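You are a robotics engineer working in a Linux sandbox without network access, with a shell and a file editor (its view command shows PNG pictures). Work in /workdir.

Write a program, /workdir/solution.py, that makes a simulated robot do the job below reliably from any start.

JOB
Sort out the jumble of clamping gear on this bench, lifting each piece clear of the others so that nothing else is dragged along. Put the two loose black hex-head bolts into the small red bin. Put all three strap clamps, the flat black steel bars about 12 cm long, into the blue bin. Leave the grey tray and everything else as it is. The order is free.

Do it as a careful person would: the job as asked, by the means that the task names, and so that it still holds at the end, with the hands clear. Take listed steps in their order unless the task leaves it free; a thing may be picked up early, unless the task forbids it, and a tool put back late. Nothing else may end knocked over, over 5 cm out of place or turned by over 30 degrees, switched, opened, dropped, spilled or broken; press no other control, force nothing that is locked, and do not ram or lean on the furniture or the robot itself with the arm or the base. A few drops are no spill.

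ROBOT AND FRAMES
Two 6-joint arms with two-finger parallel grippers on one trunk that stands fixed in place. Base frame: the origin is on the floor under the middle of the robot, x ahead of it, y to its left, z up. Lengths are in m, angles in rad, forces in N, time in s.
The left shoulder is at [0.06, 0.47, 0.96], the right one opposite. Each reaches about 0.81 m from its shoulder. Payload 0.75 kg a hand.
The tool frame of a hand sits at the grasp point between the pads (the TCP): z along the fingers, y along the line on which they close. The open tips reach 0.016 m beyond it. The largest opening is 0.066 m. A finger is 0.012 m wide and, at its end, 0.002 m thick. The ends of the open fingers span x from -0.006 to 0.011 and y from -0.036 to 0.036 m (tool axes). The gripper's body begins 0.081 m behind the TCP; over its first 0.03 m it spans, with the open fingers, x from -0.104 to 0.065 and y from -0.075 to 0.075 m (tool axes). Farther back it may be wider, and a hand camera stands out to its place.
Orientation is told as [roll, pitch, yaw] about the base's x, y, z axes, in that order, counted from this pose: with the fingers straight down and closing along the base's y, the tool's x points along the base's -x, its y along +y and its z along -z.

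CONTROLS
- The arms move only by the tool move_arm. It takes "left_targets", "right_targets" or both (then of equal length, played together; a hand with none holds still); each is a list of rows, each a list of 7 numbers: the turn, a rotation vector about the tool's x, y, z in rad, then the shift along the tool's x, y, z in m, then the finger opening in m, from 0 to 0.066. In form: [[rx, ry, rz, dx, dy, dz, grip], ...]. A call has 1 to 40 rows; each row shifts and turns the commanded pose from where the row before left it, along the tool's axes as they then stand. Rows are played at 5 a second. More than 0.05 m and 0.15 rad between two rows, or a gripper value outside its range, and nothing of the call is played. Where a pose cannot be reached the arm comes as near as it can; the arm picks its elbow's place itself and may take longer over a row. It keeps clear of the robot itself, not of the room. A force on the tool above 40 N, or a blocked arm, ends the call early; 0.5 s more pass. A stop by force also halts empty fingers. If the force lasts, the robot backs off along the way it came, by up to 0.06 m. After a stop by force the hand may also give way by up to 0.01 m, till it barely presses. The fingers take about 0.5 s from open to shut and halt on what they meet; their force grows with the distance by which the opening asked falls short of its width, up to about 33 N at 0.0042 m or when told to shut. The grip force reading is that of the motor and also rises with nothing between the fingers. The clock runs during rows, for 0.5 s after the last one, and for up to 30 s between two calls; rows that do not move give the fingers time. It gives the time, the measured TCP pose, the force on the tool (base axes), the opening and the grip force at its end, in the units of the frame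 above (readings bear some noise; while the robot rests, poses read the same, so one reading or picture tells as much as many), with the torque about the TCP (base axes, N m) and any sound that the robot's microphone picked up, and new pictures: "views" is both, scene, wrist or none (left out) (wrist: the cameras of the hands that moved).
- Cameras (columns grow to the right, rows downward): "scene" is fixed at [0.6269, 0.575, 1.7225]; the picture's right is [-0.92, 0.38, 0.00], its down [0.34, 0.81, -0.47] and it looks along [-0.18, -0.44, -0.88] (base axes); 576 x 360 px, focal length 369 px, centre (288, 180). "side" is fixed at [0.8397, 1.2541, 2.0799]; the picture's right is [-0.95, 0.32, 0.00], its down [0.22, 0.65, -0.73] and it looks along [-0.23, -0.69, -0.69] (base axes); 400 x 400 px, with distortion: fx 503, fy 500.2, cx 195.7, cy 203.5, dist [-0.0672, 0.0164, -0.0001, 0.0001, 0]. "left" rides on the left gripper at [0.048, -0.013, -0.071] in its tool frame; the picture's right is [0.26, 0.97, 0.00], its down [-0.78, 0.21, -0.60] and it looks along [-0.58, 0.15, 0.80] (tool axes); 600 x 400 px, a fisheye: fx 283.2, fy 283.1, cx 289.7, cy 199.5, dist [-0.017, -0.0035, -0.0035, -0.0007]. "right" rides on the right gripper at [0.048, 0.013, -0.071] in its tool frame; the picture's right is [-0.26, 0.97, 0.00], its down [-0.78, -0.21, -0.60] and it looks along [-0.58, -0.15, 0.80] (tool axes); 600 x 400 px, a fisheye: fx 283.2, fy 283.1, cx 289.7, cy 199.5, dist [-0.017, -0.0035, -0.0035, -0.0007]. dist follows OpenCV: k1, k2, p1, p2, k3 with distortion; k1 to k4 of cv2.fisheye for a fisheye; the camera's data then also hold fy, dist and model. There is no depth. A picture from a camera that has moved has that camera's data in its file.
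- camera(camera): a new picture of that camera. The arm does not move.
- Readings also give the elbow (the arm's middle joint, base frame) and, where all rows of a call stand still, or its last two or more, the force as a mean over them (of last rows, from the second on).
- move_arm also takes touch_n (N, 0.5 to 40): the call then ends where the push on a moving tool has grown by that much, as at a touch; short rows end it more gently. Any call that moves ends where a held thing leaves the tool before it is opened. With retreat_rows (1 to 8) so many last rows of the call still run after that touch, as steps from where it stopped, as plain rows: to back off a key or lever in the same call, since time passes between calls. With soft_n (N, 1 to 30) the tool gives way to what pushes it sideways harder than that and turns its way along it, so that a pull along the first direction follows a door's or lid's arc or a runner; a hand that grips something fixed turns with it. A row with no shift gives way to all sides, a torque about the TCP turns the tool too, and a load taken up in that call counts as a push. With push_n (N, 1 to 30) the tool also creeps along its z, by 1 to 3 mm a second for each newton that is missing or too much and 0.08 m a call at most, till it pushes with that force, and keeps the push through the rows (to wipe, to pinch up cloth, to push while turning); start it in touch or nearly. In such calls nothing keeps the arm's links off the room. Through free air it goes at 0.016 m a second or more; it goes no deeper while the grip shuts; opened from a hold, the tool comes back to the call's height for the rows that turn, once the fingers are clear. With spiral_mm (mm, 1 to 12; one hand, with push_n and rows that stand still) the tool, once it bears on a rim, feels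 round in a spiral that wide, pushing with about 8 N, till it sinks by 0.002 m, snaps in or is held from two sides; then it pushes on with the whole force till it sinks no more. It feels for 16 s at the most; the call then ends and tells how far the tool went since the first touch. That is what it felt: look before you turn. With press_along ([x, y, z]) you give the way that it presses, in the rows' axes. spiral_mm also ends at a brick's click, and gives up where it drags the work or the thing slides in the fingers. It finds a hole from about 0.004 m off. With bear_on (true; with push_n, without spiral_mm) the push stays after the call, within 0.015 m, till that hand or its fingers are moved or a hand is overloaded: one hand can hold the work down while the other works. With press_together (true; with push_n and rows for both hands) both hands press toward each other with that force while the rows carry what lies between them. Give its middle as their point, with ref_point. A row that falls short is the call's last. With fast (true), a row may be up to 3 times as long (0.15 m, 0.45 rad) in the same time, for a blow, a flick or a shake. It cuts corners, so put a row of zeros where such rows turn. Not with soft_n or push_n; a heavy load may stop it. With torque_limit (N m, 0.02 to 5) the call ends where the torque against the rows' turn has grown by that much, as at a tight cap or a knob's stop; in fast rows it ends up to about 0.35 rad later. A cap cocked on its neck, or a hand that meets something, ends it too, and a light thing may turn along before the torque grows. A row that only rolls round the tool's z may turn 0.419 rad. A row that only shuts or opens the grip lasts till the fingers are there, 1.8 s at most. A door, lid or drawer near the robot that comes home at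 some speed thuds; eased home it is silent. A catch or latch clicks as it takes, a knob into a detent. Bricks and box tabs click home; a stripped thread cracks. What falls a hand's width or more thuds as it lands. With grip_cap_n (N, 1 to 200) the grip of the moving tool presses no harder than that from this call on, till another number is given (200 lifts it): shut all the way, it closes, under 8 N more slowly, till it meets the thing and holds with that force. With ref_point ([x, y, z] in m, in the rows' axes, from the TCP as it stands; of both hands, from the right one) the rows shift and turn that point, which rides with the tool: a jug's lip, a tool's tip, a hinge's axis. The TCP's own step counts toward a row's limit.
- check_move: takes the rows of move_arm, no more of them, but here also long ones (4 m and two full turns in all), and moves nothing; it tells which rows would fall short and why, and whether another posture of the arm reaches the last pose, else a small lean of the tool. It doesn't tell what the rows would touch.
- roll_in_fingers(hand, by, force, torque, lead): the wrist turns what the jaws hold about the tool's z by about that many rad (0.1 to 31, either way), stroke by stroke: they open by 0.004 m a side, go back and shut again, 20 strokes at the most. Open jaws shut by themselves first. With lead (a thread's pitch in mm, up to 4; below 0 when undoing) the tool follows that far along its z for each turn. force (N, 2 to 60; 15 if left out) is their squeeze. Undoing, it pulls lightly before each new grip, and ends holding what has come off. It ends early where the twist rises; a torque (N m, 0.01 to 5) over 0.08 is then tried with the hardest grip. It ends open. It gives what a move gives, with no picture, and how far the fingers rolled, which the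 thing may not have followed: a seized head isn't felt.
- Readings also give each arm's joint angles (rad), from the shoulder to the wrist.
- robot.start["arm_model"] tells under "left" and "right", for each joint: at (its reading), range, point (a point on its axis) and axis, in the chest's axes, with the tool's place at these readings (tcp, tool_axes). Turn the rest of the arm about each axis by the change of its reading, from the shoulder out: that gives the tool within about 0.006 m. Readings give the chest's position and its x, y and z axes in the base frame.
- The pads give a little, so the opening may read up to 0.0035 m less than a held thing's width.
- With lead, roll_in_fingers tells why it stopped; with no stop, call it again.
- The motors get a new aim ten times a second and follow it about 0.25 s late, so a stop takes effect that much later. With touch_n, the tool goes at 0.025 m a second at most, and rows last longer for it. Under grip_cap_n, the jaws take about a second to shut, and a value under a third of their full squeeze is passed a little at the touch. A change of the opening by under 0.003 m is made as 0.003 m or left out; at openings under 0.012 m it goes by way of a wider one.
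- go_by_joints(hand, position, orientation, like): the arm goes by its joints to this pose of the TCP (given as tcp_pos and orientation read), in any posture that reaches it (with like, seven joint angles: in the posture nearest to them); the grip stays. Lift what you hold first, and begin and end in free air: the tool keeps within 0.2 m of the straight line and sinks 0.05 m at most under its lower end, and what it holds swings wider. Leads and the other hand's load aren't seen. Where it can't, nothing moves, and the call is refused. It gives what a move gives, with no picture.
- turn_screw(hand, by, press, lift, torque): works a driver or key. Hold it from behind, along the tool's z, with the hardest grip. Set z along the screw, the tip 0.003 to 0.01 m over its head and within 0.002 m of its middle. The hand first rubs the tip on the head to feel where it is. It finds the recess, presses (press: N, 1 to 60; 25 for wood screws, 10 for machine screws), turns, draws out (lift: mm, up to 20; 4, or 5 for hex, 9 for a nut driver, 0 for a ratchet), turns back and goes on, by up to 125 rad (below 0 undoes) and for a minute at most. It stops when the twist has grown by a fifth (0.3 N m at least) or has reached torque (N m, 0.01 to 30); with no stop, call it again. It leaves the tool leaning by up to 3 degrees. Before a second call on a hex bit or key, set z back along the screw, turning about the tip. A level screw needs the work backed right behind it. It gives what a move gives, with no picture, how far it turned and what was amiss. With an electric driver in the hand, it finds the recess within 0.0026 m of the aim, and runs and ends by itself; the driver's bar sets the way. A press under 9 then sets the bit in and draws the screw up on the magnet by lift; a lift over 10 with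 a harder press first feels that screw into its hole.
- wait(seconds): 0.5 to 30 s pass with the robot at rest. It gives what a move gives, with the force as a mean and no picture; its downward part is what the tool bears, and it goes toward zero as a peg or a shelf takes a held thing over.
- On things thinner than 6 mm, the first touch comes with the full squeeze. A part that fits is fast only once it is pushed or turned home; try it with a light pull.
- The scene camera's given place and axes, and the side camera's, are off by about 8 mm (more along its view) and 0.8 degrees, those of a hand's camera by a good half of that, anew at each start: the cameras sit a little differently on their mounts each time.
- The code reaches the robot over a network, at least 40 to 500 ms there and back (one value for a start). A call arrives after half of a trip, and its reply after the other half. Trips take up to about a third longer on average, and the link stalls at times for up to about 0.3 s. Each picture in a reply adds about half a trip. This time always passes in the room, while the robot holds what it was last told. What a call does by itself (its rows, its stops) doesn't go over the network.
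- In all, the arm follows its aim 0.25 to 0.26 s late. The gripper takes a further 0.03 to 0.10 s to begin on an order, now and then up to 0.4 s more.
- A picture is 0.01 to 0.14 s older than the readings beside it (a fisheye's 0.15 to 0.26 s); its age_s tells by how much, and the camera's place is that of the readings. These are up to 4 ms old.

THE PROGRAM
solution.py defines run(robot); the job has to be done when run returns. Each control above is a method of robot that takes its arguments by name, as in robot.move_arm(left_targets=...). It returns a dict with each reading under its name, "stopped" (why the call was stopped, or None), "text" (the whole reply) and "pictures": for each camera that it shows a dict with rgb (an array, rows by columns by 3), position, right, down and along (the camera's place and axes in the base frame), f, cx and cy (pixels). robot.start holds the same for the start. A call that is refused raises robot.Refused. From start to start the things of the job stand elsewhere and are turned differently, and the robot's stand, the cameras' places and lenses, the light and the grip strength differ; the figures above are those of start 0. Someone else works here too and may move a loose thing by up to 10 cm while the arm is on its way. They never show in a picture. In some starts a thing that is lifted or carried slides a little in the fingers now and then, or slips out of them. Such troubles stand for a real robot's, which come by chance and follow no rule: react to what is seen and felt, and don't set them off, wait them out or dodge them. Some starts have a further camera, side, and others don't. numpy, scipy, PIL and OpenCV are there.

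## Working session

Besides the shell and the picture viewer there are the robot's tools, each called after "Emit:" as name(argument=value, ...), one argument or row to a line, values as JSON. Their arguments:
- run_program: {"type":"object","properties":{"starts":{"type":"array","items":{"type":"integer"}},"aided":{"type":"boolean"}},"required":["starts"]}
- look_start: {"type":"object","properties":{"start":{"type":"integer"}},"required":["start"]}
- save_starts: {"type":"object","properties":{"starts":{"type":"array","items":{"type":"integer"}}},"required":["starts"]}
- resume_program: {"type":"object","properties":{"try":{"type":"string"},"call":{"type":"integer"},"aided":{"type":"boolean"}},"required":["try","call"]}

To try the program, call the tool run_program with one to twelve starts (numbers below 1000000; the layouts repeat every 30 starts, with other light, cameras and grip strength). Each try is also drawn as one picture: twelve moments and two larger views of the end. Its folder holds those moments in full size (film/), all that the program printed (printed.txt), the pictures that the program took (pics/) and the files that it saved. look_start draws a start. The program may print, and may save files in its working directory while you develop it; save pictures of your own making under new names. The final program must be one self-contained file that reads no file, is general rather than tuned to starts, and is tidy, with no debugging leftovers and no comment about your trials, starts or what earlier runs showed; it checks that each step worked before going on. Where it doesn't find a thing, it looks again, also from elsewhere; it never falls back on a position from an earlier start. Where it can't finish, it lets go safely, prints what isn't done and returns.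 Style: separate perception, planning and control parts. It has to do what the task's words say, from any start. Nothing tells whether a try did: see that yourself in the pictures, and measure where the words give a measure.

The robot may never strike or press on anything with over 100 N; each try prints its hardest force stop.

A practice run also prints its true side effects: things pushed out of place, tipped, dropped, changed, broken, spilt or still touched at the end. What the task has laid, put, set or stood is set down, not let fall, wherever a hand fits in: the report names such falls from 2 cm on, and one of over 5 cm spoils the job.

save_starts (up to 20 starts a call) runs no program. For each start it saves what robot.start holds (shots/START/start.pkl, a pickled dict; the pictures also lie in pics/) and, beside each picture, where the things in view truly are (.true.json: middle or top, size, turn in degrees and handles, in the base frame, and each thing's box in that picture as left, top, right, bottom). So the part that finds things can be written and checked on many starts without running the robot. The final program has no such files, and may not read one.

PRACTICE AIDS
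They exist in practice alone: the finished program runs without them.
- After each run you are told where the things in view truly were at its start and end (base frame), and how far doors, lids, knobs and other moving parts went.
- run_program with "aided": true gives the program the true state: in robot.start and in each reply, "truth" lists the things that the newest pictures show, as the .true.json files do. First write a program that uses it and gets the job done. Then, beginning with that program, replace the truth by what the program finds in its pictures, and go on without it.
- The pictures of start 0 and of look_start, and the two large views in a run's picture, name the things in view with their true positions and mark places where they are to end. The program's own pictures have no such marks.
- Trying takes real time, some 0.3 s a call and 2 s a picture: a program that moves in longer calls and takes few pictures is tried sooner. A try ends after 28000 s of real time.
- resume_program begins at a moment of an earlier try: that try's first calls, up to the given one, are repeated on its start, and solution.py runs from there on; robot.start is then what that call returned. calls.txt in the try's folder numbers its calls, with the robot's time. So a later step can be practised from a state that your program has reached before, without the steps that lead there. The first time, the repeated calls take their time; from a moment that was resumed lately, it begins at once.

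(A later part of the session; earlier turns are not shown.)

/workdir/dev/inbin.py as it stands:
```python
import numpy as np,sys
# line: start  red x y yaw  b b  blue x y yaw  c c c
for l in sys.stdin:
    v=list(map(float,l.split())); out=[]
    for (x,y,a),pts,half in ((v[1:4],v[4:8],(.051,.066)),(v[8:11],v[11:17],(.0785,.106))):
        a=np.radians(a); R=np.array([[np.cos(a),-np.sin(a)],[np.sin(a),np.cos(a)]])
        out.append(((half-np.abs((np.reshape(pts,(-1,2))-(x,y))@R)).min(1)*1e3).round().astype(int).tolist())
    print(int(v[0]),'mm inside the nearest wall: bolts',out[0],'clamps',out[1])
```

Emit:
run_program(
  starts=[308,309,310,333,359,311],
)

```text
start 308: the program ran to its end; ended at 477 s after 187 calls; force stops 3, the hardest at 40 N; side effects: none; picture: runs/072_start308/film.png
truly, at the start (base frame, m): long hex bolt middle [0.475, -0.135, 0.791], turned -120.0 degrees; reject bin middle [0.46, -0.416, 0.806], turned 176.0 degrees; long hex bolt middle [0.538, -0.13, 0.791], turned -70.0 degrees; strap clamp middle [0.524, 0.047, 0.799], turned 180.0 degrees; parts bin middle [0.707, 0.224, 0.812], turned 80.0 degrees; strap clamp middle [0.475, -0.026, 0.799], turned -90.0 degrees; strap clamp middle [0.538, -0.026, 0.799], turned -90.0 degrees; empty tap holder middle [0.09, 0.099, 1.273], turned -180.0 degrees; first bench front tapping arm chuck middle [0.09, 0.099, 1.31], turned to -0.0 degrees (shut 0.0, open 360.0); report tray middle [0.505, -0.06, 0.793], turned -90.0 degrees; first bench front tapping arm lower bar middle [0.393, -0.05, 1.335], turned to -0.0 degrees (shut 9.0, open -56.0); first bench front tapping arm gas spring rod middle [0.554, -0.066, 1.283], turned to -0.0 degrees (shut -80.0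, open 80.0); first bench front tapping arm elbow middle [0.609, -0.155, 1.24], turned to -0.0 degrees (shut -64.0, open 236.0); first bench front tapping arm gas spring middle [0.463, -0.021, 1.385], slid to -0.0 (shut -0.12, open 0.12); first bench front tapping arm upper bar middle [0.397, -0.051, 1.431], turned to -0.0 degrees (shut -61.0, open 14.0); empty tap holder middle [0.495, 0.34, 0.813], turned 180.0 degrees
truly, at the end (base frame, m): long hex bolt middle [0.462, -0.389, 0.792], turned 175.0 degrees; reject bin middle [0.46, -0.416, 0.806], turned 176.0 degrees; long hex bolt middle [0.458, -0.439, 0.792], turned -21.0 degrees; strap clamp middle [0.694, 0.252, 0.799], turned 178.0 degrees; parts bin middle [0.708, 0.223, 0.812], turned 80.0 degrees; strap clamp middle [0.753, 0.221, 0.831], turned 2.0 degrees; strap clamp middle [0.71, 0.198, 0.799], turned -5.0 degrees; empty tap holder middle [0.495, 0.34, 0.813], turned 180.0 degrees; setting block middle [0.725, -0.39, 0.802], turned -132.0 degrees; shop rag middle [0.717, -0.259, 0.789], its own corners [[0.756, -0.19, 0.787], [0.67, -0.242, 0.777], [0.745, -0.33, 0.777], [0.661, -0.247, 0.777]], 40% lying open; first bench rear tapping arm housing middle [0.72, -0.62, 1.095], turned to 0.0 degrees (shut -110.0, open 110.0); first bench right drawer middle [0.55, -0.266, 0.602], slid to 0.0 (shut 0.0, open 0.38); report tray middle [0.509, -0.062, 0.793], turned -89.0 degrees; first bench front tapping arm elbow middle [0.609, -0.155, 1.24], turned to -0.0 degrees (shut -64.0, open 236.0); first bench left drawer middle [0.55, 0.166, 0.602], slid to 0.0 (shut 0.0, open 0.38); adjustable wrench middle [0.837, -0.227, 0.784], turned -140.0 degrees
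truly, parts that move: first bench front tapping arm chuck turns from 0 (shut) to 360 (open) degrees: -0 at the start, -0 to -0 on the way, -0 at the end; first bench front tapping arm lower bar turns from 9 (shut) to -56 (open) degrees: -0 at the start, -0 to -0 on the way, -0 at the end; first bench front tapping arm gas spring rod turns from -80 (shut) to 80 (open) degrees: -0 at the start, -0 to -0 on the way, -0 at the end; first bench front tapping arm elbow turns from -64 (shut) to 236 (open) degrees: -0 at the start, -0 to -0 on the way, -0 at the end; first bench front tapping arm gas spring slides from -120 (shut) to 120 (open) mm: -0 at the start, -0 to -0 on the way, -0 at the end; first bench front tapping arm upper bar turns from -61 (shut) to 14 (open) degrees: -0 at the start, -0 to -0 on the way, -0 at the end; first bench rear tapping arm housing turns from -110 (shut) to 110 (open) degrees: 0 at the start, 0 to 0 on the way, 0 at the end; first bench right drawer slides from 0 (shut) to 380 (open) mm: 0 at the start, 0 to 0 on the way, 0 at the end
Setback: the bolt slipped out
Setback: the bolt slipped out

start 309: the program ran to its end; ended at 436 s after 139 calls; force stops 0; side effects: none; picture: runs/072_start309/film.png
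truly, at the start (base frame, m): long hex bolt middle [0.425, -0.035, 0.791], turned -120.0 degrees; reject bin middle [0.406, -0.198, 0.806], turned -116.0 degrees; long hex bolt middle [0.488, -0.03, 0.791], turned -70.0 degrees; strap clamp middle [0.474, 0.147, 0.799], turned 180.0 degrees; parts bin middle [0.617, 0.336, 0.812], turned -129.0 degrees; strap clamp middle [0.425, 0.074, 0.799], turned -90.0 degrees; strap clamp middle [0.488, 0.074, 0.799], turned -90.0 degrees; first bench front tapping arm lower bar middle [0.343, 0.05, 1.335], turned to -0.0 degrees (shut 9.0, open -56.0); empty tap holder middle [0.04, 0.199, 1.273], turned -180.0 degrees; first bench front tapping arm chuck middle [0.04, 0.199, 1.31], turned to -0.0 degrees (shut 0.0, open 360.0); first bench front tapping arm gas spring middle [0.413, 0.079, 1.385], slid to -0.0 (shut -0.12, open 0.12); first bench front tapping arm gas spring rod middle [0.504, 0.034, 1.283], turned to -0.0 degrees (shut -80.0, open 80.0); first bench front tapping arm upper bar middle [0.347, 0.049, 1.431], turned to -0.0 degrees (shut -61.0, open 14.0); first bench front tapping arm elbow middle [0.559, -0.055, 1.24], turned to -0.0 degrees (shut -64.0, open 236.0); first bench front tapping arm housing middle [0.707, 0.195, 1.095], turned to 0.0 degrees (shut -110.0, open 110.0); empty tap holder middle [0.445, 0.44, 0.813], turned 180.0 degrees
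truly, at the end (base frame, m): long hex bolt middle [0.433, -0.207, 0.792], turned -117.0 degrees; reject bin middle [0.406, -0.198, 0.806], turned -116.0 degrees; long hex bolt middle [0.385, -0.186, 0.792], turned -96.0 degrees; strap clamp middle [0.64, 0.325, 0.799], turned -119.0 degrees; parts bin middle [0.617, 0.336, 0.812], turned -129.0 degrees; strap clamp middle [0.563, 0.372, 0.799], turned -110.0 degrees; strap clamp middle [0.599, 0.35, 0.799], turned -110.0 degrees; empty tap holder middle [0.445, 0.44, 0.813], turned 180.0 degrees; setting block middle [0.675, -0.29, 0.802], turned -132.0 degrees; first bench rear tapping arm housing middle [0.67, -0.52, 1.095], turned to 0.0 degrees (shut -110.0, open 110.0); shop rag middle [0.667, -0.159, 0.789], its own corners [[0.706, -0.09, 0.787], [0.62, -0.142, 0.777], [0.695, -0.23, 0.777], [0.611, -0.147, 0.777]], 40% lying open; first bench front tapping arm housing middle [0.707, 0.195, 1.095], turned to 0.0 degrees (shut -110.0, open 110.0); first bench left drawer middle [0.5, 0.266, 0.602], slid to 0.0 (shut 0.0, open 0.38); first bench rear tapping arm power switch middle [0.768, -0.399, 1.19], turned to 0.0 degrees (shut 0.0, open 90.0); report tray middle [0.455, 0.04, 0.793], turned -90.0 degrees; first bench right drawer middle [0.5, -0.166, 0.602], slid to 0.0 (shut 0.0, open 0.38)
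truly, parts that move: first bench front tapping arm lower bar turns from 9 (shut) to -56 (open) degrees: -0 at the start, -0 to -0 on the way, -0 at the end; first bench front tapping arm chuck turns from 0 (shut) to 360 (open) degrees: -0 at the start, -0 to -0 on the way, -0 at the end; first bench front tapping arm gas spring slides from -120 (shut) to 120 (open) mm: -0 at the start, -0 to -0 on the way, -0 at the end; first bench front tapping arm gas spring rod turns from -80 (shut) to 80 (open) degrees: -0 at the start, -0 to -0 on the way, -0 at the end; first bench front tapping arm upper bar turns from -61 (shut) to 14 (open) degrees: -0 at the start, -0 to -0 on the way, -0 at the end; first bench front tapping arm elbow turns from -64 (shut) to 236 (open) degrees: -0 at the start, -0 to -0 on the way, -0 at the end; first bench front tapping arm housing turns from -110 (shut) to 110 (open) degrees: 0 at the start, 0 to 0 on the way, 0 at the end; first bench left drawer slides from 0 (shut) to 380 (open) mm: 0 at the start, 0 to 0 on the way, 0 at the end

start 310: the program ran to its end; ended at 365 s after 147 calls; force stops 0; side effects: none; picture: runs/072_start310/film.png
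truly, at the start (base frame, m): long hex bolt middle [0.375, -0.085, 0.791], turned -120.0 degrees; reject bin middle [0.461, -0.315, 0.806], turned 91.0 degrees; long hex bolt middle [0.438, -0.08, 0.791], turned -70.0 degrees; strap clamp middle [0.424, 0.097, 0.799], turned 180.0 degrees; parts bin middle [0.569, 0.294, 0.812], turned -131.0 degrees; strap clamp middle [0.375, 0.024, 0.799], turned -90.0 degrees; strap clamp middle [0.438, 0.024, 0.799], turned -90.0 degrees; first bench front tapping arm elbow middle [0.509, -0.105, 1.24], turned to -0.0 degrees (shut -64.0, open 236.0); report tray middle [0.405, -0.01, 0.793], turned -90.0 degrees; first bench front tapping arm gas spring rod middle [0.454, -0.016, 1.283], turned to -0.0 degrees (shut -80.0, open 80.0); first bench front tapping arm lower bar middle [0.293, 0.0, 1.335], turned to -0.0 degrees (shut 9.0, open -56.0); empty tap holder middle [0.395, 0.39, 0.813], turned 180.0 degrees; first bench front tapping arm housing middle [0.657, 0.145, 1.095], turned to 0.0 degrees (shut -110.0, open 110.0); first bench front tapping arm gas spring middle [0.363, 0.029, 1.385], slid to -0.0 (shut -0.12, open 0.12); empty tap holder middle [-0.01, 0.149, 1.273], turned -180.0 degrees; shop rag middle [0.617, -0.209, 0.789], its own corners [[0.656, -0.14, 0.787], [0.57, -0.192, 0.777], [0.645, -0.28, 0.777], [0.561, -0.197, 0.777]], 40% lying open
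truly, at the end (base frame, m): long hex bolt middle [0.481, -0.316, 0.791], turned -92.0 degrees; reject bin middle [0.453, -0.317, 0.806], turned 87.0 degrees; long hex bolt middle [0.435, -0.308, 0.792], turned -109.0 degrees; strap clamp middle [0.518, 0.336, 0.799], turned -112.0 degrees; parts bin middle [0.569, 0.294, 0.812], turned -131.0 degrees; strap clamp middle [0.556, 0.308, 0.799], turned -111.0 degrees; strap clamp middle [0.586, 0.283, 0.799], turned -120.0 degrees; empty tap holder middle [0.395, 0.39, 0.813], turned 180.0 degrees; setting block middle [0.625, -0.34, 0.802], turned -132.0 degrees; first bench rear tapping arm housing middle [0.62, -0.57, 1.095], turned to 0.0 degrees (shut -110.0, open 110.0); shop rag middle [0.617, -0.209, 0.789], its own corners [[0.656, -0.14, 0.787], [0.57, -0.192, 0.777], [0.645, -0.28, 0.777], [0.561, -0.197, 0.777]], 40% lying open; first bench rear tapping arm power switch middle [0.718, -0.449, 1.19], turned to 0.0 degrees (shut 0.0, open 90.0); first bench front tapping arm housing middle [0.657, 0.145, 1.095], turned to 0.0 degrees (shut -110.0, open 110.0); adjustable wrench middle [0.737, -0.177, 0.784], turned -140.0 degrees; first bench right drawer middle [0.45, -0.216, 0.602], slid to 0.0 (shut 0.0, open 0.38); first bench front tapping arm power switch middle [0.733, 0.28, 1.19], turned to 0.0 degrees (shut 0.0, open 90.0)
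truly, parts that move: first bench front tapping arm elbow turns from -64 (shut) to 236 (open) degrees: -0 at the start, -0 to -0 on the way, -0 at the end; first bench front tapping arm gas spring rod turns from -80 (shut) to 80 (open) degrees: -0 at the start, -0 to -0 on the way, -0 at the end; first bench front tapping arm lower bar turns from 9 (shut) to -56 (open) degrees: -0 at the start, -0 to -0 on the way, -0 at the end; first bench front tapping arm housing turns from -110 (shut) to 110 (open) degrees: 0 at the start, 0 to 0 on the way, 0 at the end; first bench front tapping arm gas spring slides from -120 (shut) to 120 (open) mm: -0 at the start, -0 to -0 on the way, -0 at the end; first bench rear tapping arm housing turns from -110 (shut) to 110 (open) degrees: 0 at the start, 0 to 0 on the way, 0 at the end; first bench rear tapping arm power switch turns from 0 (shut) to 90 (open) degrees: 0 at the start, 0 to 0 on the way, 0 at the end; first bench left drawer slides from 0 (shut) to 380 (open) mm: 0 at the start, 0 to 0 on the way, 0 at the end
Setback: the strap clamp slipped out

start 333: the program ran to its end; ended at 402 s after 140 calls; force stops 0; side effects: none; picture: runs/072_start333/film.png
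truly, at the start (base frame, m): long hex bolt middle [0.375, -0.085, 0.791], turned -120.0 degrees; reject bin middle [0.382, -0.399, 0.806], turned 134.0 degrees; long hex bolt middle [0.438, -0.08, 0.791], turned -70.0 degrees; strap clamp middle [0.424, 0.097, 0.799], turned 180.0 degrees; parts bin middle [0.609, 0.264, 0.812], turned -34.0 degrees; strap clamp middle [0.375, 0.024, 0.799], turned -90.0 degrees; strap clamp middle [0.438, 0.024, 0.799], turned -90.0 degrees; first bench front tapping arm elbow middle [0.509, -0.105, 1.24], turned to -0.0 degrees (shut -64.0, open 236.0); report tray middle [0.405, -0.01, 0.793], turned -90.0 degrees; first bench front tapping arm lower bar middle [0.293, 0.0, 1.335], turned to -0.0 degrees (shut 9.0, open -56.0); first bench front tapping arm gas spring rod middle [0.454, -0.016, 1.283], turned to -0.0 degrees (shut -80.0, open 80.0); first bench front tapping arm gas spring middle [0.363, 0.029, 1.385], slid to -0.0 (shut -0.12, open 0.12); empty tap holder middle [-0.01, 0.149, 1.273], turned 180.0 degrees; first bench front tapping arm chuck middle [-0.01, 0.149, 1.31], turned to -0.0 degrees (shut 0.0, open 360.0); first bench front tapping arm upper bar middle [0.297, -0.001, 1.431], turned to -0.0 degrees (shut -61.0, open 14.0); shop rag middle [0.617, -0.209, 0.789], its own corners [[0.656, -0.14, 0.787], [0.57, -0.193, 0.777], [0.645, -0.281, 0.777], [0.561, -0.198, 0.777]], 40% lying open
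truly, at the end (base frame, m): long hex bolt middle [0.401, -0.38, 0.791], turned 146.0 degrees; reject bin middle [0.386, -0.398, 0.806], turned 136.0 degrees; long hex bolt middle [0.368, -0.414, 0.792], turned -53.0 degrees; strap clamp middle [0.581, 0.208, 0.799], turned -55.0 degrees; parts bin middle [0.609, 0.263, 0.812], turned -34.0 degrees; strap clamp middle [0.623, 0.276, 0.799], turned -54.0 degrees; strap clamp middle [0.598, 0.247, 0.799], turned -53.0 degrees; empty tap holder middle [0.395, 0.39, 0.813], turned 180.0 degrees; setting block middle [0.625, -0.34, 0.802], turned -132.0 degrees; first bench rear tapping arm housing middle [0.62, -0.57, 1.095], turned to 0.0 degrees (shut -110.0, open 110.0); shop rag middle [0.617, -0.209, 0.789], its own corners [[0.656, -0.14, 0.787], [0.57, -0.193, 0.777], [0.645, -0.281, 0.777], [0.561, -0.198, 0.777]], 40% lying open; first bench rear tapping arm power switch middle [0.717, -0.45, 1.19], turned to 0.0 degrees (shut 0.0, open 90.0); first bench front tapping arm housing middle [0.657, 0.145, 1.095], turned to 0.0 degrees (shut -110.0, open 110.0); adjustable wrench middle [0.737, -0.177, 0.784], turned -140.0 degrees; first bench front tapping arm power switch middle [0.733, 0.28, 1.19], turned to 0.0 degrees (shut 0.0, open 90.0); report tray middle [0.405, -0.01, 0.793], turned -90.0 degrees
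truly, parts that move: first bench front tapping arm elbow turns from -64 (shut) to 236 (open) degrees: -0 at the start, -0 to -0 on the way, -0 at the end; first bench front tapping arm lower bar turns from 9 (shut) to -56 (open) degrees: -0 at the start, -0 to -0 on the way, -0 at the end; first bench front tapping arm gas spring rod turns from -80 (shut) to 80 (open) degrees: -0 at the start, -0 to -0 on the way, -0 at the end; first bench front tapping arm gas spring slides from -120 (shut) to 120 (open) mm: -0 at the start, -0 to -0 on the way, -0 at the end; first bench front tapping arm chuck turns from 0 (shut) to 360 (open) degrees: -0 at the start, -0 to -0 on the way, -0 at the end; first bench front tapping arm upper bar turns from -61 (shut) to 14 (open) degrees: -0 at the start, -0 to -0 on the way, -0 at the end; first bench rear tapping arm housing turns from -110 (shut) to 110 (open) degrees: 0 at the start, 0 to 0 on the way, 0 at the end; first bench right drawer slides from 0 (shut) to 380 (open) mm: 0 at the start, 0 to 0 on the way, 0 at the end

start 359: the program ran to its end; ended at 492 s after 153 calls; force stops 2, the hardest at 54 N; side effects: none; picture: runs/072_start359/film.png
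truly, at the start (base frame, m): long hex bolt middle [0.425, -0.135, 0.791], turned -120.0 degrees; reject bin middle [0.457, -0.431, 0.806], turned -157.0 degrees; long hex bolt middle [0.488, -0.13, 0.791], turned -70.0 degrees; strap clamp middle [0.474, 0.047, 0.799], turned 180.0 degrees; parts bin middle [0.655, 0.144, 0.812], turned 11.0 degrees; strap clamp middle [0.425, -0.026, 0.799], turned -90.0 degrees; strap clamp middle [0.488, -0.026, 0.799], turned -90.0 degrees; first bench front tapping arm elbow middle [0.559, -0.155, 1.24], turned to -0.0 degrees (shut -64.0, open 236.0); report tray middle [0.455, -0.06, 0.793], turned -90.0 degrees; first bench front tapping arm gas spring rod middle [0.504, -0.066, 1.283], turned to -0.0 degrees (shut -80.0, open 80.0); first bench front tapping arm lower bar middle [0.343, -0.05, 1.335], turned to -0.0 degrees (shut 9.0, open -56.0); empty tap holder middle [0.445, 0.34, 0.813], turned 180.0 degrees; first bench front tapping arm housing middle [0.707, 0.095, 1.095], turned to 0.0 degrees (shut -110.0, open 110.0); first bench front tapping arm gas spring middle [0.413, -0.021, 1.385], slid to -0.0 (shut -0.12, open 0.12); empty tap holder middle [0.04, 0.099, 1.273], turned -180.0 degrees; first bench front tapping arm upper bar middle [0.347, -0.051, 1.431], turned to -0.0 degrees (shut -61.0, open 14.0)
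truly, at the end (base frame, m): long hex bolt middle [0.462, -0.449, 0.792], turned -167.0 degrees; reject bin middle [0.458, -0.431, 0.806], turned -158.0 degrees; long hex bolt middle [0.456, -0.414, 0.79], turned -144.0 degrees; strap clamp middle [0.667, 0.076, 0.799], turned -176.0 degrees; parts bin middle [0.649, 0.144, 0.812], turned 13.0 degrees; strap clamp middle [0.624, 0.167, 0.799], turned -61.0 degrees; strap clamp middle [0.657, 0.173, 0.799], turned -65.0 degrees; empty tap holder middle [0.445, 0.34, 0.813], turned 180.0 degrees; setting block middle [0.675, -0.39, 0.802], turned -132.0 degrees; shop rag middle [0.667, -0.259, 0.789], its own corners [[0.706, -0.19, 0.787], [0.62, -0.242, 0.777], [0.695, -0.33, 0.777], [0.611, -0.247, 0.777]], 40% lying open; first bench rear tapping arm housing middle [0.67, -0.62, 1.095], turned to 0.0 degrees (shut -110.0, open 110.0); report tray middle [0.456, -0.061, 0.793], turned -90.0 degrees; adjustable wrench middle [0.787, -0.227, 0.784], turned -140.0 degrees; first bench front tapping arm elbow middle [0.559, -0.155, 1.24], turned to -0.0 degrees (shut -64.0, open 236.0); first bench rear tapping arm power switch middle [0.768, -0.499, 1.19], turned to 0.0 degrees (shut 0.0, open 90.0); first bench front tapping arm housing middle [0.707, 0.095, 1.095], turned to 0.0 degrees (shut -110.0, open 110.0)
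truly, parts that move: first bench front tapping arm elbow turns from -64 (shut) to 236 (open) degrees: -0 at the start, -0 to -0 on the way, -0 at the end; first bench front tapping arm gas spring rod turns from -80 (shut) to 80 (open) degrees: -0 at the start, -0 to -0 on the way, -0 at the end; first bench front tapping arm lower bar turns from 9 (shut) to -56 (open) degrees: -0 at the start, -0 to -0 on the way, -0 at the end; first bench front tapping arm housing turns from -110 (shut) to 110 (open) degrees: 0 at the start, 0 to 0 on the way, 0 at the end; first bench front tapping arm gas spring slides from -120 (shut) to 120 (open) mm: -0 at the start, -0 to -0 on the way, -0 at the end; first bench front tapping arm upper bar turns from -61 (shut) to 14 (open) degrees: -0 at the start, -0 to -0 on the way, -0 at the end; first bench rear tapping arm housing turns from -110 (shut) to 110 (open) degrees: 0 at the start, 0 to 0 on the way, 0 at the end; first bench right drawer slides from 0 (shut) to 380 (open) mm: 0 at the start, 0 to 0 on the way, 0 at the end

start 311: the program ran to its end; ended at 322 s after 133 calls; force stops 0; side effects: none; picture: runs/072_start311/film.png
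truly, at the start (base frame, m): long hex bolt middle [0.375, -0.085, 0.791], turned -120.0 degrees; reject bin middle [0.391, -0.307, 0.806], turned 173.0 degrees; long hex bolt middle [0.438, -0.08, 0.791], turned -70.0 degrees; strap clamp middle [0.424, 0.097, 0.799], turned 180.0 degrees; parts bin middle [0.55, 0.361, 0.812], turned 165.0 degrees; strap clamp middle [0.375, 0.024, 0.799], turned -90.0 degrees; strap clamp middle [0.438, 0.024, 0.799], turned -90.0 degrees; first bench front tapping arm lower bar middle [0.293, 0.0, 1.335], turned to -0.0 degrees (shut 9.0, open -56.0); first bench front tapping arm gas spring rod middle [0.454, -0.016, 1.283], turned to -0.0 degrees (shut -80.0, open 80.0); first bench front tapping arm elbow middle [0.509, -0.105, 1.24], turned to -0.0 degrees (shut -64.0, open 236.0); report tray middle [0.405, -0.01, 0.793], turned -90.0 degrees; first bench front tapping arm gas spring middle [0.363, 0.029, 1.385], slid to -0.0 (shut -0.12, open 0.12); empty tap holder middle [0.395, 0.39, 0.813], turned 180.0 degrees; first bench front tapping arm housing middle [0.657, 0.145, 1.095], turned to 0.0 degrees (shut -110.0, open 110.0); first bench front tapping arm upper bar middle [0.297, -0.001, 1.431], turned to -0.0 degrees (shut -61.0, open 14.0); empty tap holder middle [-0.01, 0.149, 1.273], turned -180.0 degrees
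truly, at the end (base frame, m): long hex bolt middle [0.393, -0.28, 0.792], turned -176.0 degrees; reject bin middle [0.392, -0.306, 0.806], turned 174.0 degrees; long hex bolt middle [0.389, -0.33, 0.792], turned -23.0 degrees; strap clamp middle [0.527, 0.403, 0.799], turned -105.0 degrees; parts bin middle [0.551, 0.361, 0.812], turned 165.0 degrees; strap clamp middle [0.543, 0.331, 0.799], turned -115.0 degrees; strap clamp middle [0.597, 0.377, 0.799], turned -94.0 degrees; empty tap holder middle [0.395, 0.39, 0.813], turned 180.0 degrees; setting block middle [0.625, -0.34, 0.802], turned -132.0 degrees; first bench rear tapping arm housing middle [0.62, -0.57, 1.095], turned to 0.0 degrees (shut -110.0, open 110.0); shop rag middle [0.617, -0.209, 0.789], its own corners [[0.656, -0.14, 0.787], [0.57, -0.192, 0.777], [0.645, -0.28, 0.777], [0.561, -0.197, 0.777]], 40% lying open; first bench rear tapping arm power switch middle [0.718, -0.449, 1.19], turned to 0.0 degrees (shut 0.0, open 90.0); first bench front tapping arm housing middle [0.657, 0.145, 1.095], turned to 0.0 degrees (shut -110.0, open 110.0); adjustable wrench middle [0.737, -0.177, 0.784], turned -140.0 degrees; first bench right drawer middle [0.45, -0.216, 0.602], slid to 0.0 (shut 0.0, open 0.38); first bench left drawer middle [0.45, 0.216, 0.602], slid to 0.0 (shut 0.0, open 0.38)
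truly, parts that move: first bench front tapping arm lower bar turns from 9 (shut) to -56 (open) degrees: -0 at the start, -0 to -0 on the way, -0 at the end; first bench front tapping arm gas spring rod turns from -80 (shut) to 80 (open) degrees: -0 at the start, -0 to -0 on the way, -0 at the end; first bench front tapping arm elbow turns from -64 (shut) to 236 (open) degrees: -0 at the start, -0 to -0 on the way, -0 at the end; first bench front tapping arm gas spring slides from -120 (shut) to 120 (open) mm: -0 at the start, -0 to -0 on the way, -0 at the end; first bench front tapping arm housing turns from -110 (shut) to 110 (open) degrees: 0 at the start, 0 to 0 on the way, 0 at the end; first bench front tapping arm upper bar turns from -61 (shut) to 14 (open) degrees: -0 at the start, -0 to -0 on the way, -0 at the end; first bench rear tapping arm housing turns from -110 (shut) to 110 (open) degrees: 0 at the start, 0 to 0 on the way, 0 at the end; first bench rear tapping arm power switch turns from 0 (shut) to 90 (open) degrees: 0 at the start, 0 to 0 on the way, 0 at the end
```

View /workdir/runs/072_start308/film.png

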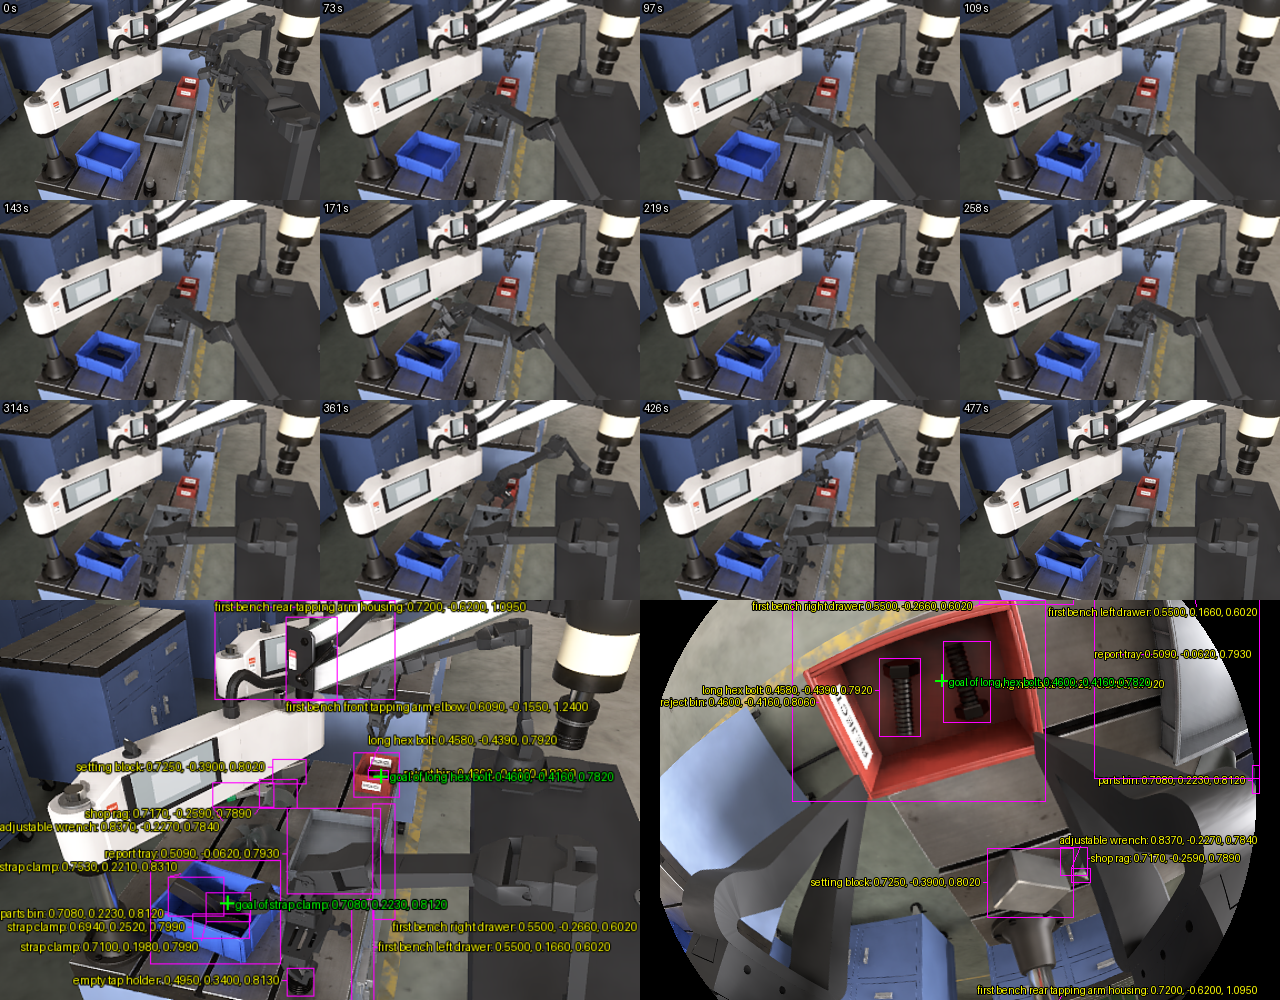

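```bash
cd /workdir; cat > /tmp/t.txt <<'E'
308 0.46 -0.416 176 0.462 -0.389 0.458 -0.439 0.708 0.223 80 0.694 0.252 0.753 0.221 0.71 0.198
309 0.406 -0.198 -116 0.433 -0.207 0.385 -0.186 0.617 0.336 -129 0.64 0.325 0.563 0.372 0.599 0.35
310 0.453 -0.317 87 0.481 -0.316 0.435 -0.308 0.569 0.294 -131 0.518 0.336 0.556 0.308 0.586 0.283
333 0.386 -0.398 136 0.401 -0.38 0.368 -0.414 0.609 0.263 -34 0.581 0.208 0.623 0.276 0.598 0.247
359 0.458 -0.431 -158 0.462 -0.449 0.456 -0.414 0.649 0.144 13 0.667 0.076 0.624 0.167 0.657 0.173
311 0.392 -0.306 174 0.393 -0.28 0.389 -0.33 0.551 0.361 165 0.527 0.403 0.543 0.331 0.597 0.377
E
python3 dev/inbin.py < /tmp/t.txt; ls runs/072_start308 runs/072_start308/film; ls runs/072_start308/pics | tail -40; cat runs/072_start308/printed.txt; cat runs/072_start359/printed.txt
```

```text
308 mm inside the nearest wall: bolts [39, 43] clamps [52, 61, 54]
309 mm inside the nearest wall: bolts [38, 42] clamps [73, 41, 78]
310 mm inside the nearest wall: bolts [38, 43] clamps [40, 76, 76]
333 mm inside the nearest wall: bolts [43, 42] clamps [45, 74, 78]
359 mm inside the nearest wall: bolts [48, 46] clamps [36, 59, 64]
311 mm inside the nearest wall: bolts [40, 42] clamps [44, 75, 38]
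runs/072_start308:
calls.txt
film
film.png
pics
printed.txt
solution.py

runs/072_start308/film:
00_0s.png
01_73s.png
02_97s.png
03_109s.png
04_143s.png
05_171s.png
06_219s.png
07_258s.png
08_314s.png
09_361s.png
10_426s.png
11_477s.png
141_right.json
141_right.png
143_right.json
143_right.png
151_right.json
151_right.png
153_right.json
153_right.png
156_right.json
156_right.png
158_right.json
158_right.png
165_right.json
165_right.png
168_right.json
168_right.png
170_right.json
170_right.png
172_right.json
172_right.png
177_right.json
177_right.png
179_right.json
179_right.png
181_right.json
181_right.png
192_right.json
192_right.png
194_right.json
194_right.png
196_right.json
196_right.png
201_right.json
201_right.png
203_right.json
203_right.png
205_right.json
205_right.png
216_right.json
216_right.png
Setback: the bolt slipped out
Setback: the bolt slipped out
```

```bash
cd /workdir; ls runs/072_start308/pics | grep png | grep left | tr '\n' ' '; echo; sed -n 1,110p runs/072_start308/calls.txt | cut -c1-150
```

```text
000_left.png 004_left.png 007_left.png 010_left.png 012_left.png 017_left.png 020_left.png 022_left.png 026_left.png 037_left.png 040_left.png 043_left.png 045_left.png 050_left.png 053_left.png 055_left.png 066_left.png 069_left.png 072_left.png 074_left.png 077_left.png 081_left.png 083_left.png 098_left.png 100_left.png 113_left.png 115_left.png 120_left.png 122_left.png 124_left.png 136_left.png 
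1 29.0 s move_arm
2 32.3 s move_arm
3 32.4 s camera
4 36.6 s move_arm
5 36.7 s camera
6 72.6 s move_arm
7 72.8 s camera
8 75.1 s move_arm
9 75.3 s camera
10 77.9 s move_arm
11 79.4 s move_arm
12 82.4 s move_arm
13 82.6 s camera
14 89.9 s move_arm
15 90.1 s camera
16 93.4 s move_arm
17 93.6 s camera
18 96.7 s move_arm
19 98.9 s move_arm
20 99.0 s camera
21 102.8 s move_arm
22 104.5 s move_arm
23 105.7 s move_arm
24 107.0 s move_arm
25 108.0 s move_arm
26 109.5 s move_arm
27 112.0 s move_arm
28 113.4 s move_arm
29 113.5 s camera
30 120.2 s move_arm
31 120.3 s camera
32 133.2 s move_arm
33 133.3 s camera
34 135.4 s move_arm
35 135.6 s camera
36 138.7 s move_arm
37 140.1 s move_arm
38 143.0 s move_arm
39 143.1 s camera
40 151.6 s move_arm
41 151.7 s camera
42 155.5 s move_arm
43 155.7 s camera
44 160.4 s move_arm
45 162.9 s move_arm
46 163.9 s move_arm
47 165.5 s move_arm
48 166.6 s move_arm
49 168.0 s move_arm
50 171.5 s move_arm
51 172.9 s move_arm
52 173.1 s camera
53 175.0 s move_arm
54 180.1 s move_arm
55 180.2 s camera
56 185.5 s move_arm
57 185.7 s camera
58 190.6 s move_arm
59 190.7 s camera
60 199.3 s move_arm
61 199.5 s camera
62 219.4 s move_arm
63 220.8 s move_arm
64 221.0 s camera
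65 223.3 s move_arm
66 223.5 s camera
67 227.1 s move_arm
68 228.6 s move_arm
69 230.0 s move_arm
70 231.2 s move_arm
71 232.5 s move_arm
72 233.8 s move_arm
73 235.1 s move_arm
74 236.3 s move_arm
75 237.4 s move_arm
76 238.6 s move_arm
77 240.0 s move_arm
78 244.9 s move_arm
79 245.1 s camera
80 247.8 s move_arm
81 247.9 s camera
82 250.2 s move_arm
83 251.7 s move_arm
84 252.9 s move_arm
85 254.4 s move_arm
86 255.6 s move_arm
87 256.9 s move_arm
88 257.9 s move_arm
89 259.0 s move_arm
90 260.4 s move_arm
91 261.8 s move_arm
92 265.7 s move_arm
93 265.9 s camera
94 268.2 s move_arm
95 268.3 s camera
96 270.9 s move_arm
97 272.3 s move_arm
98 274.8 s move_arm
99 275.0 s camera
100 279.2 s move_arm
101 279.3 s camera
102 283.6 s move_arm
103 283.8 s camera
104 288.9 s move_arm
105 290.7 s move_arm
106 292.2 s move_arm
107 293.4 s move_arm
108 294.7 s move_arm
109 295.9 s move_arm
110 297.1 s move_arm
```

```bash
cd /workdir; python3 - <<'P'
from PIL import Image, ImageDraw
names='022 026 037 050 053 055 066 069 120 122 124 136'.split()
W=Image.new('RGB',(1600,801))
for i,n in enumerate(names):
    im=Image.open(f'runs/072_start308/pics/{n}_left.png').convert('RGB').resize((400,267))
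    ImageDraw.Draw(im).text((5,5),n,fill=(255,255,0))
    W.paste(im,(400*(i%4),267*(i//4)))
W.save('/tmp/m.png')
P
```

```text
(no output)
```

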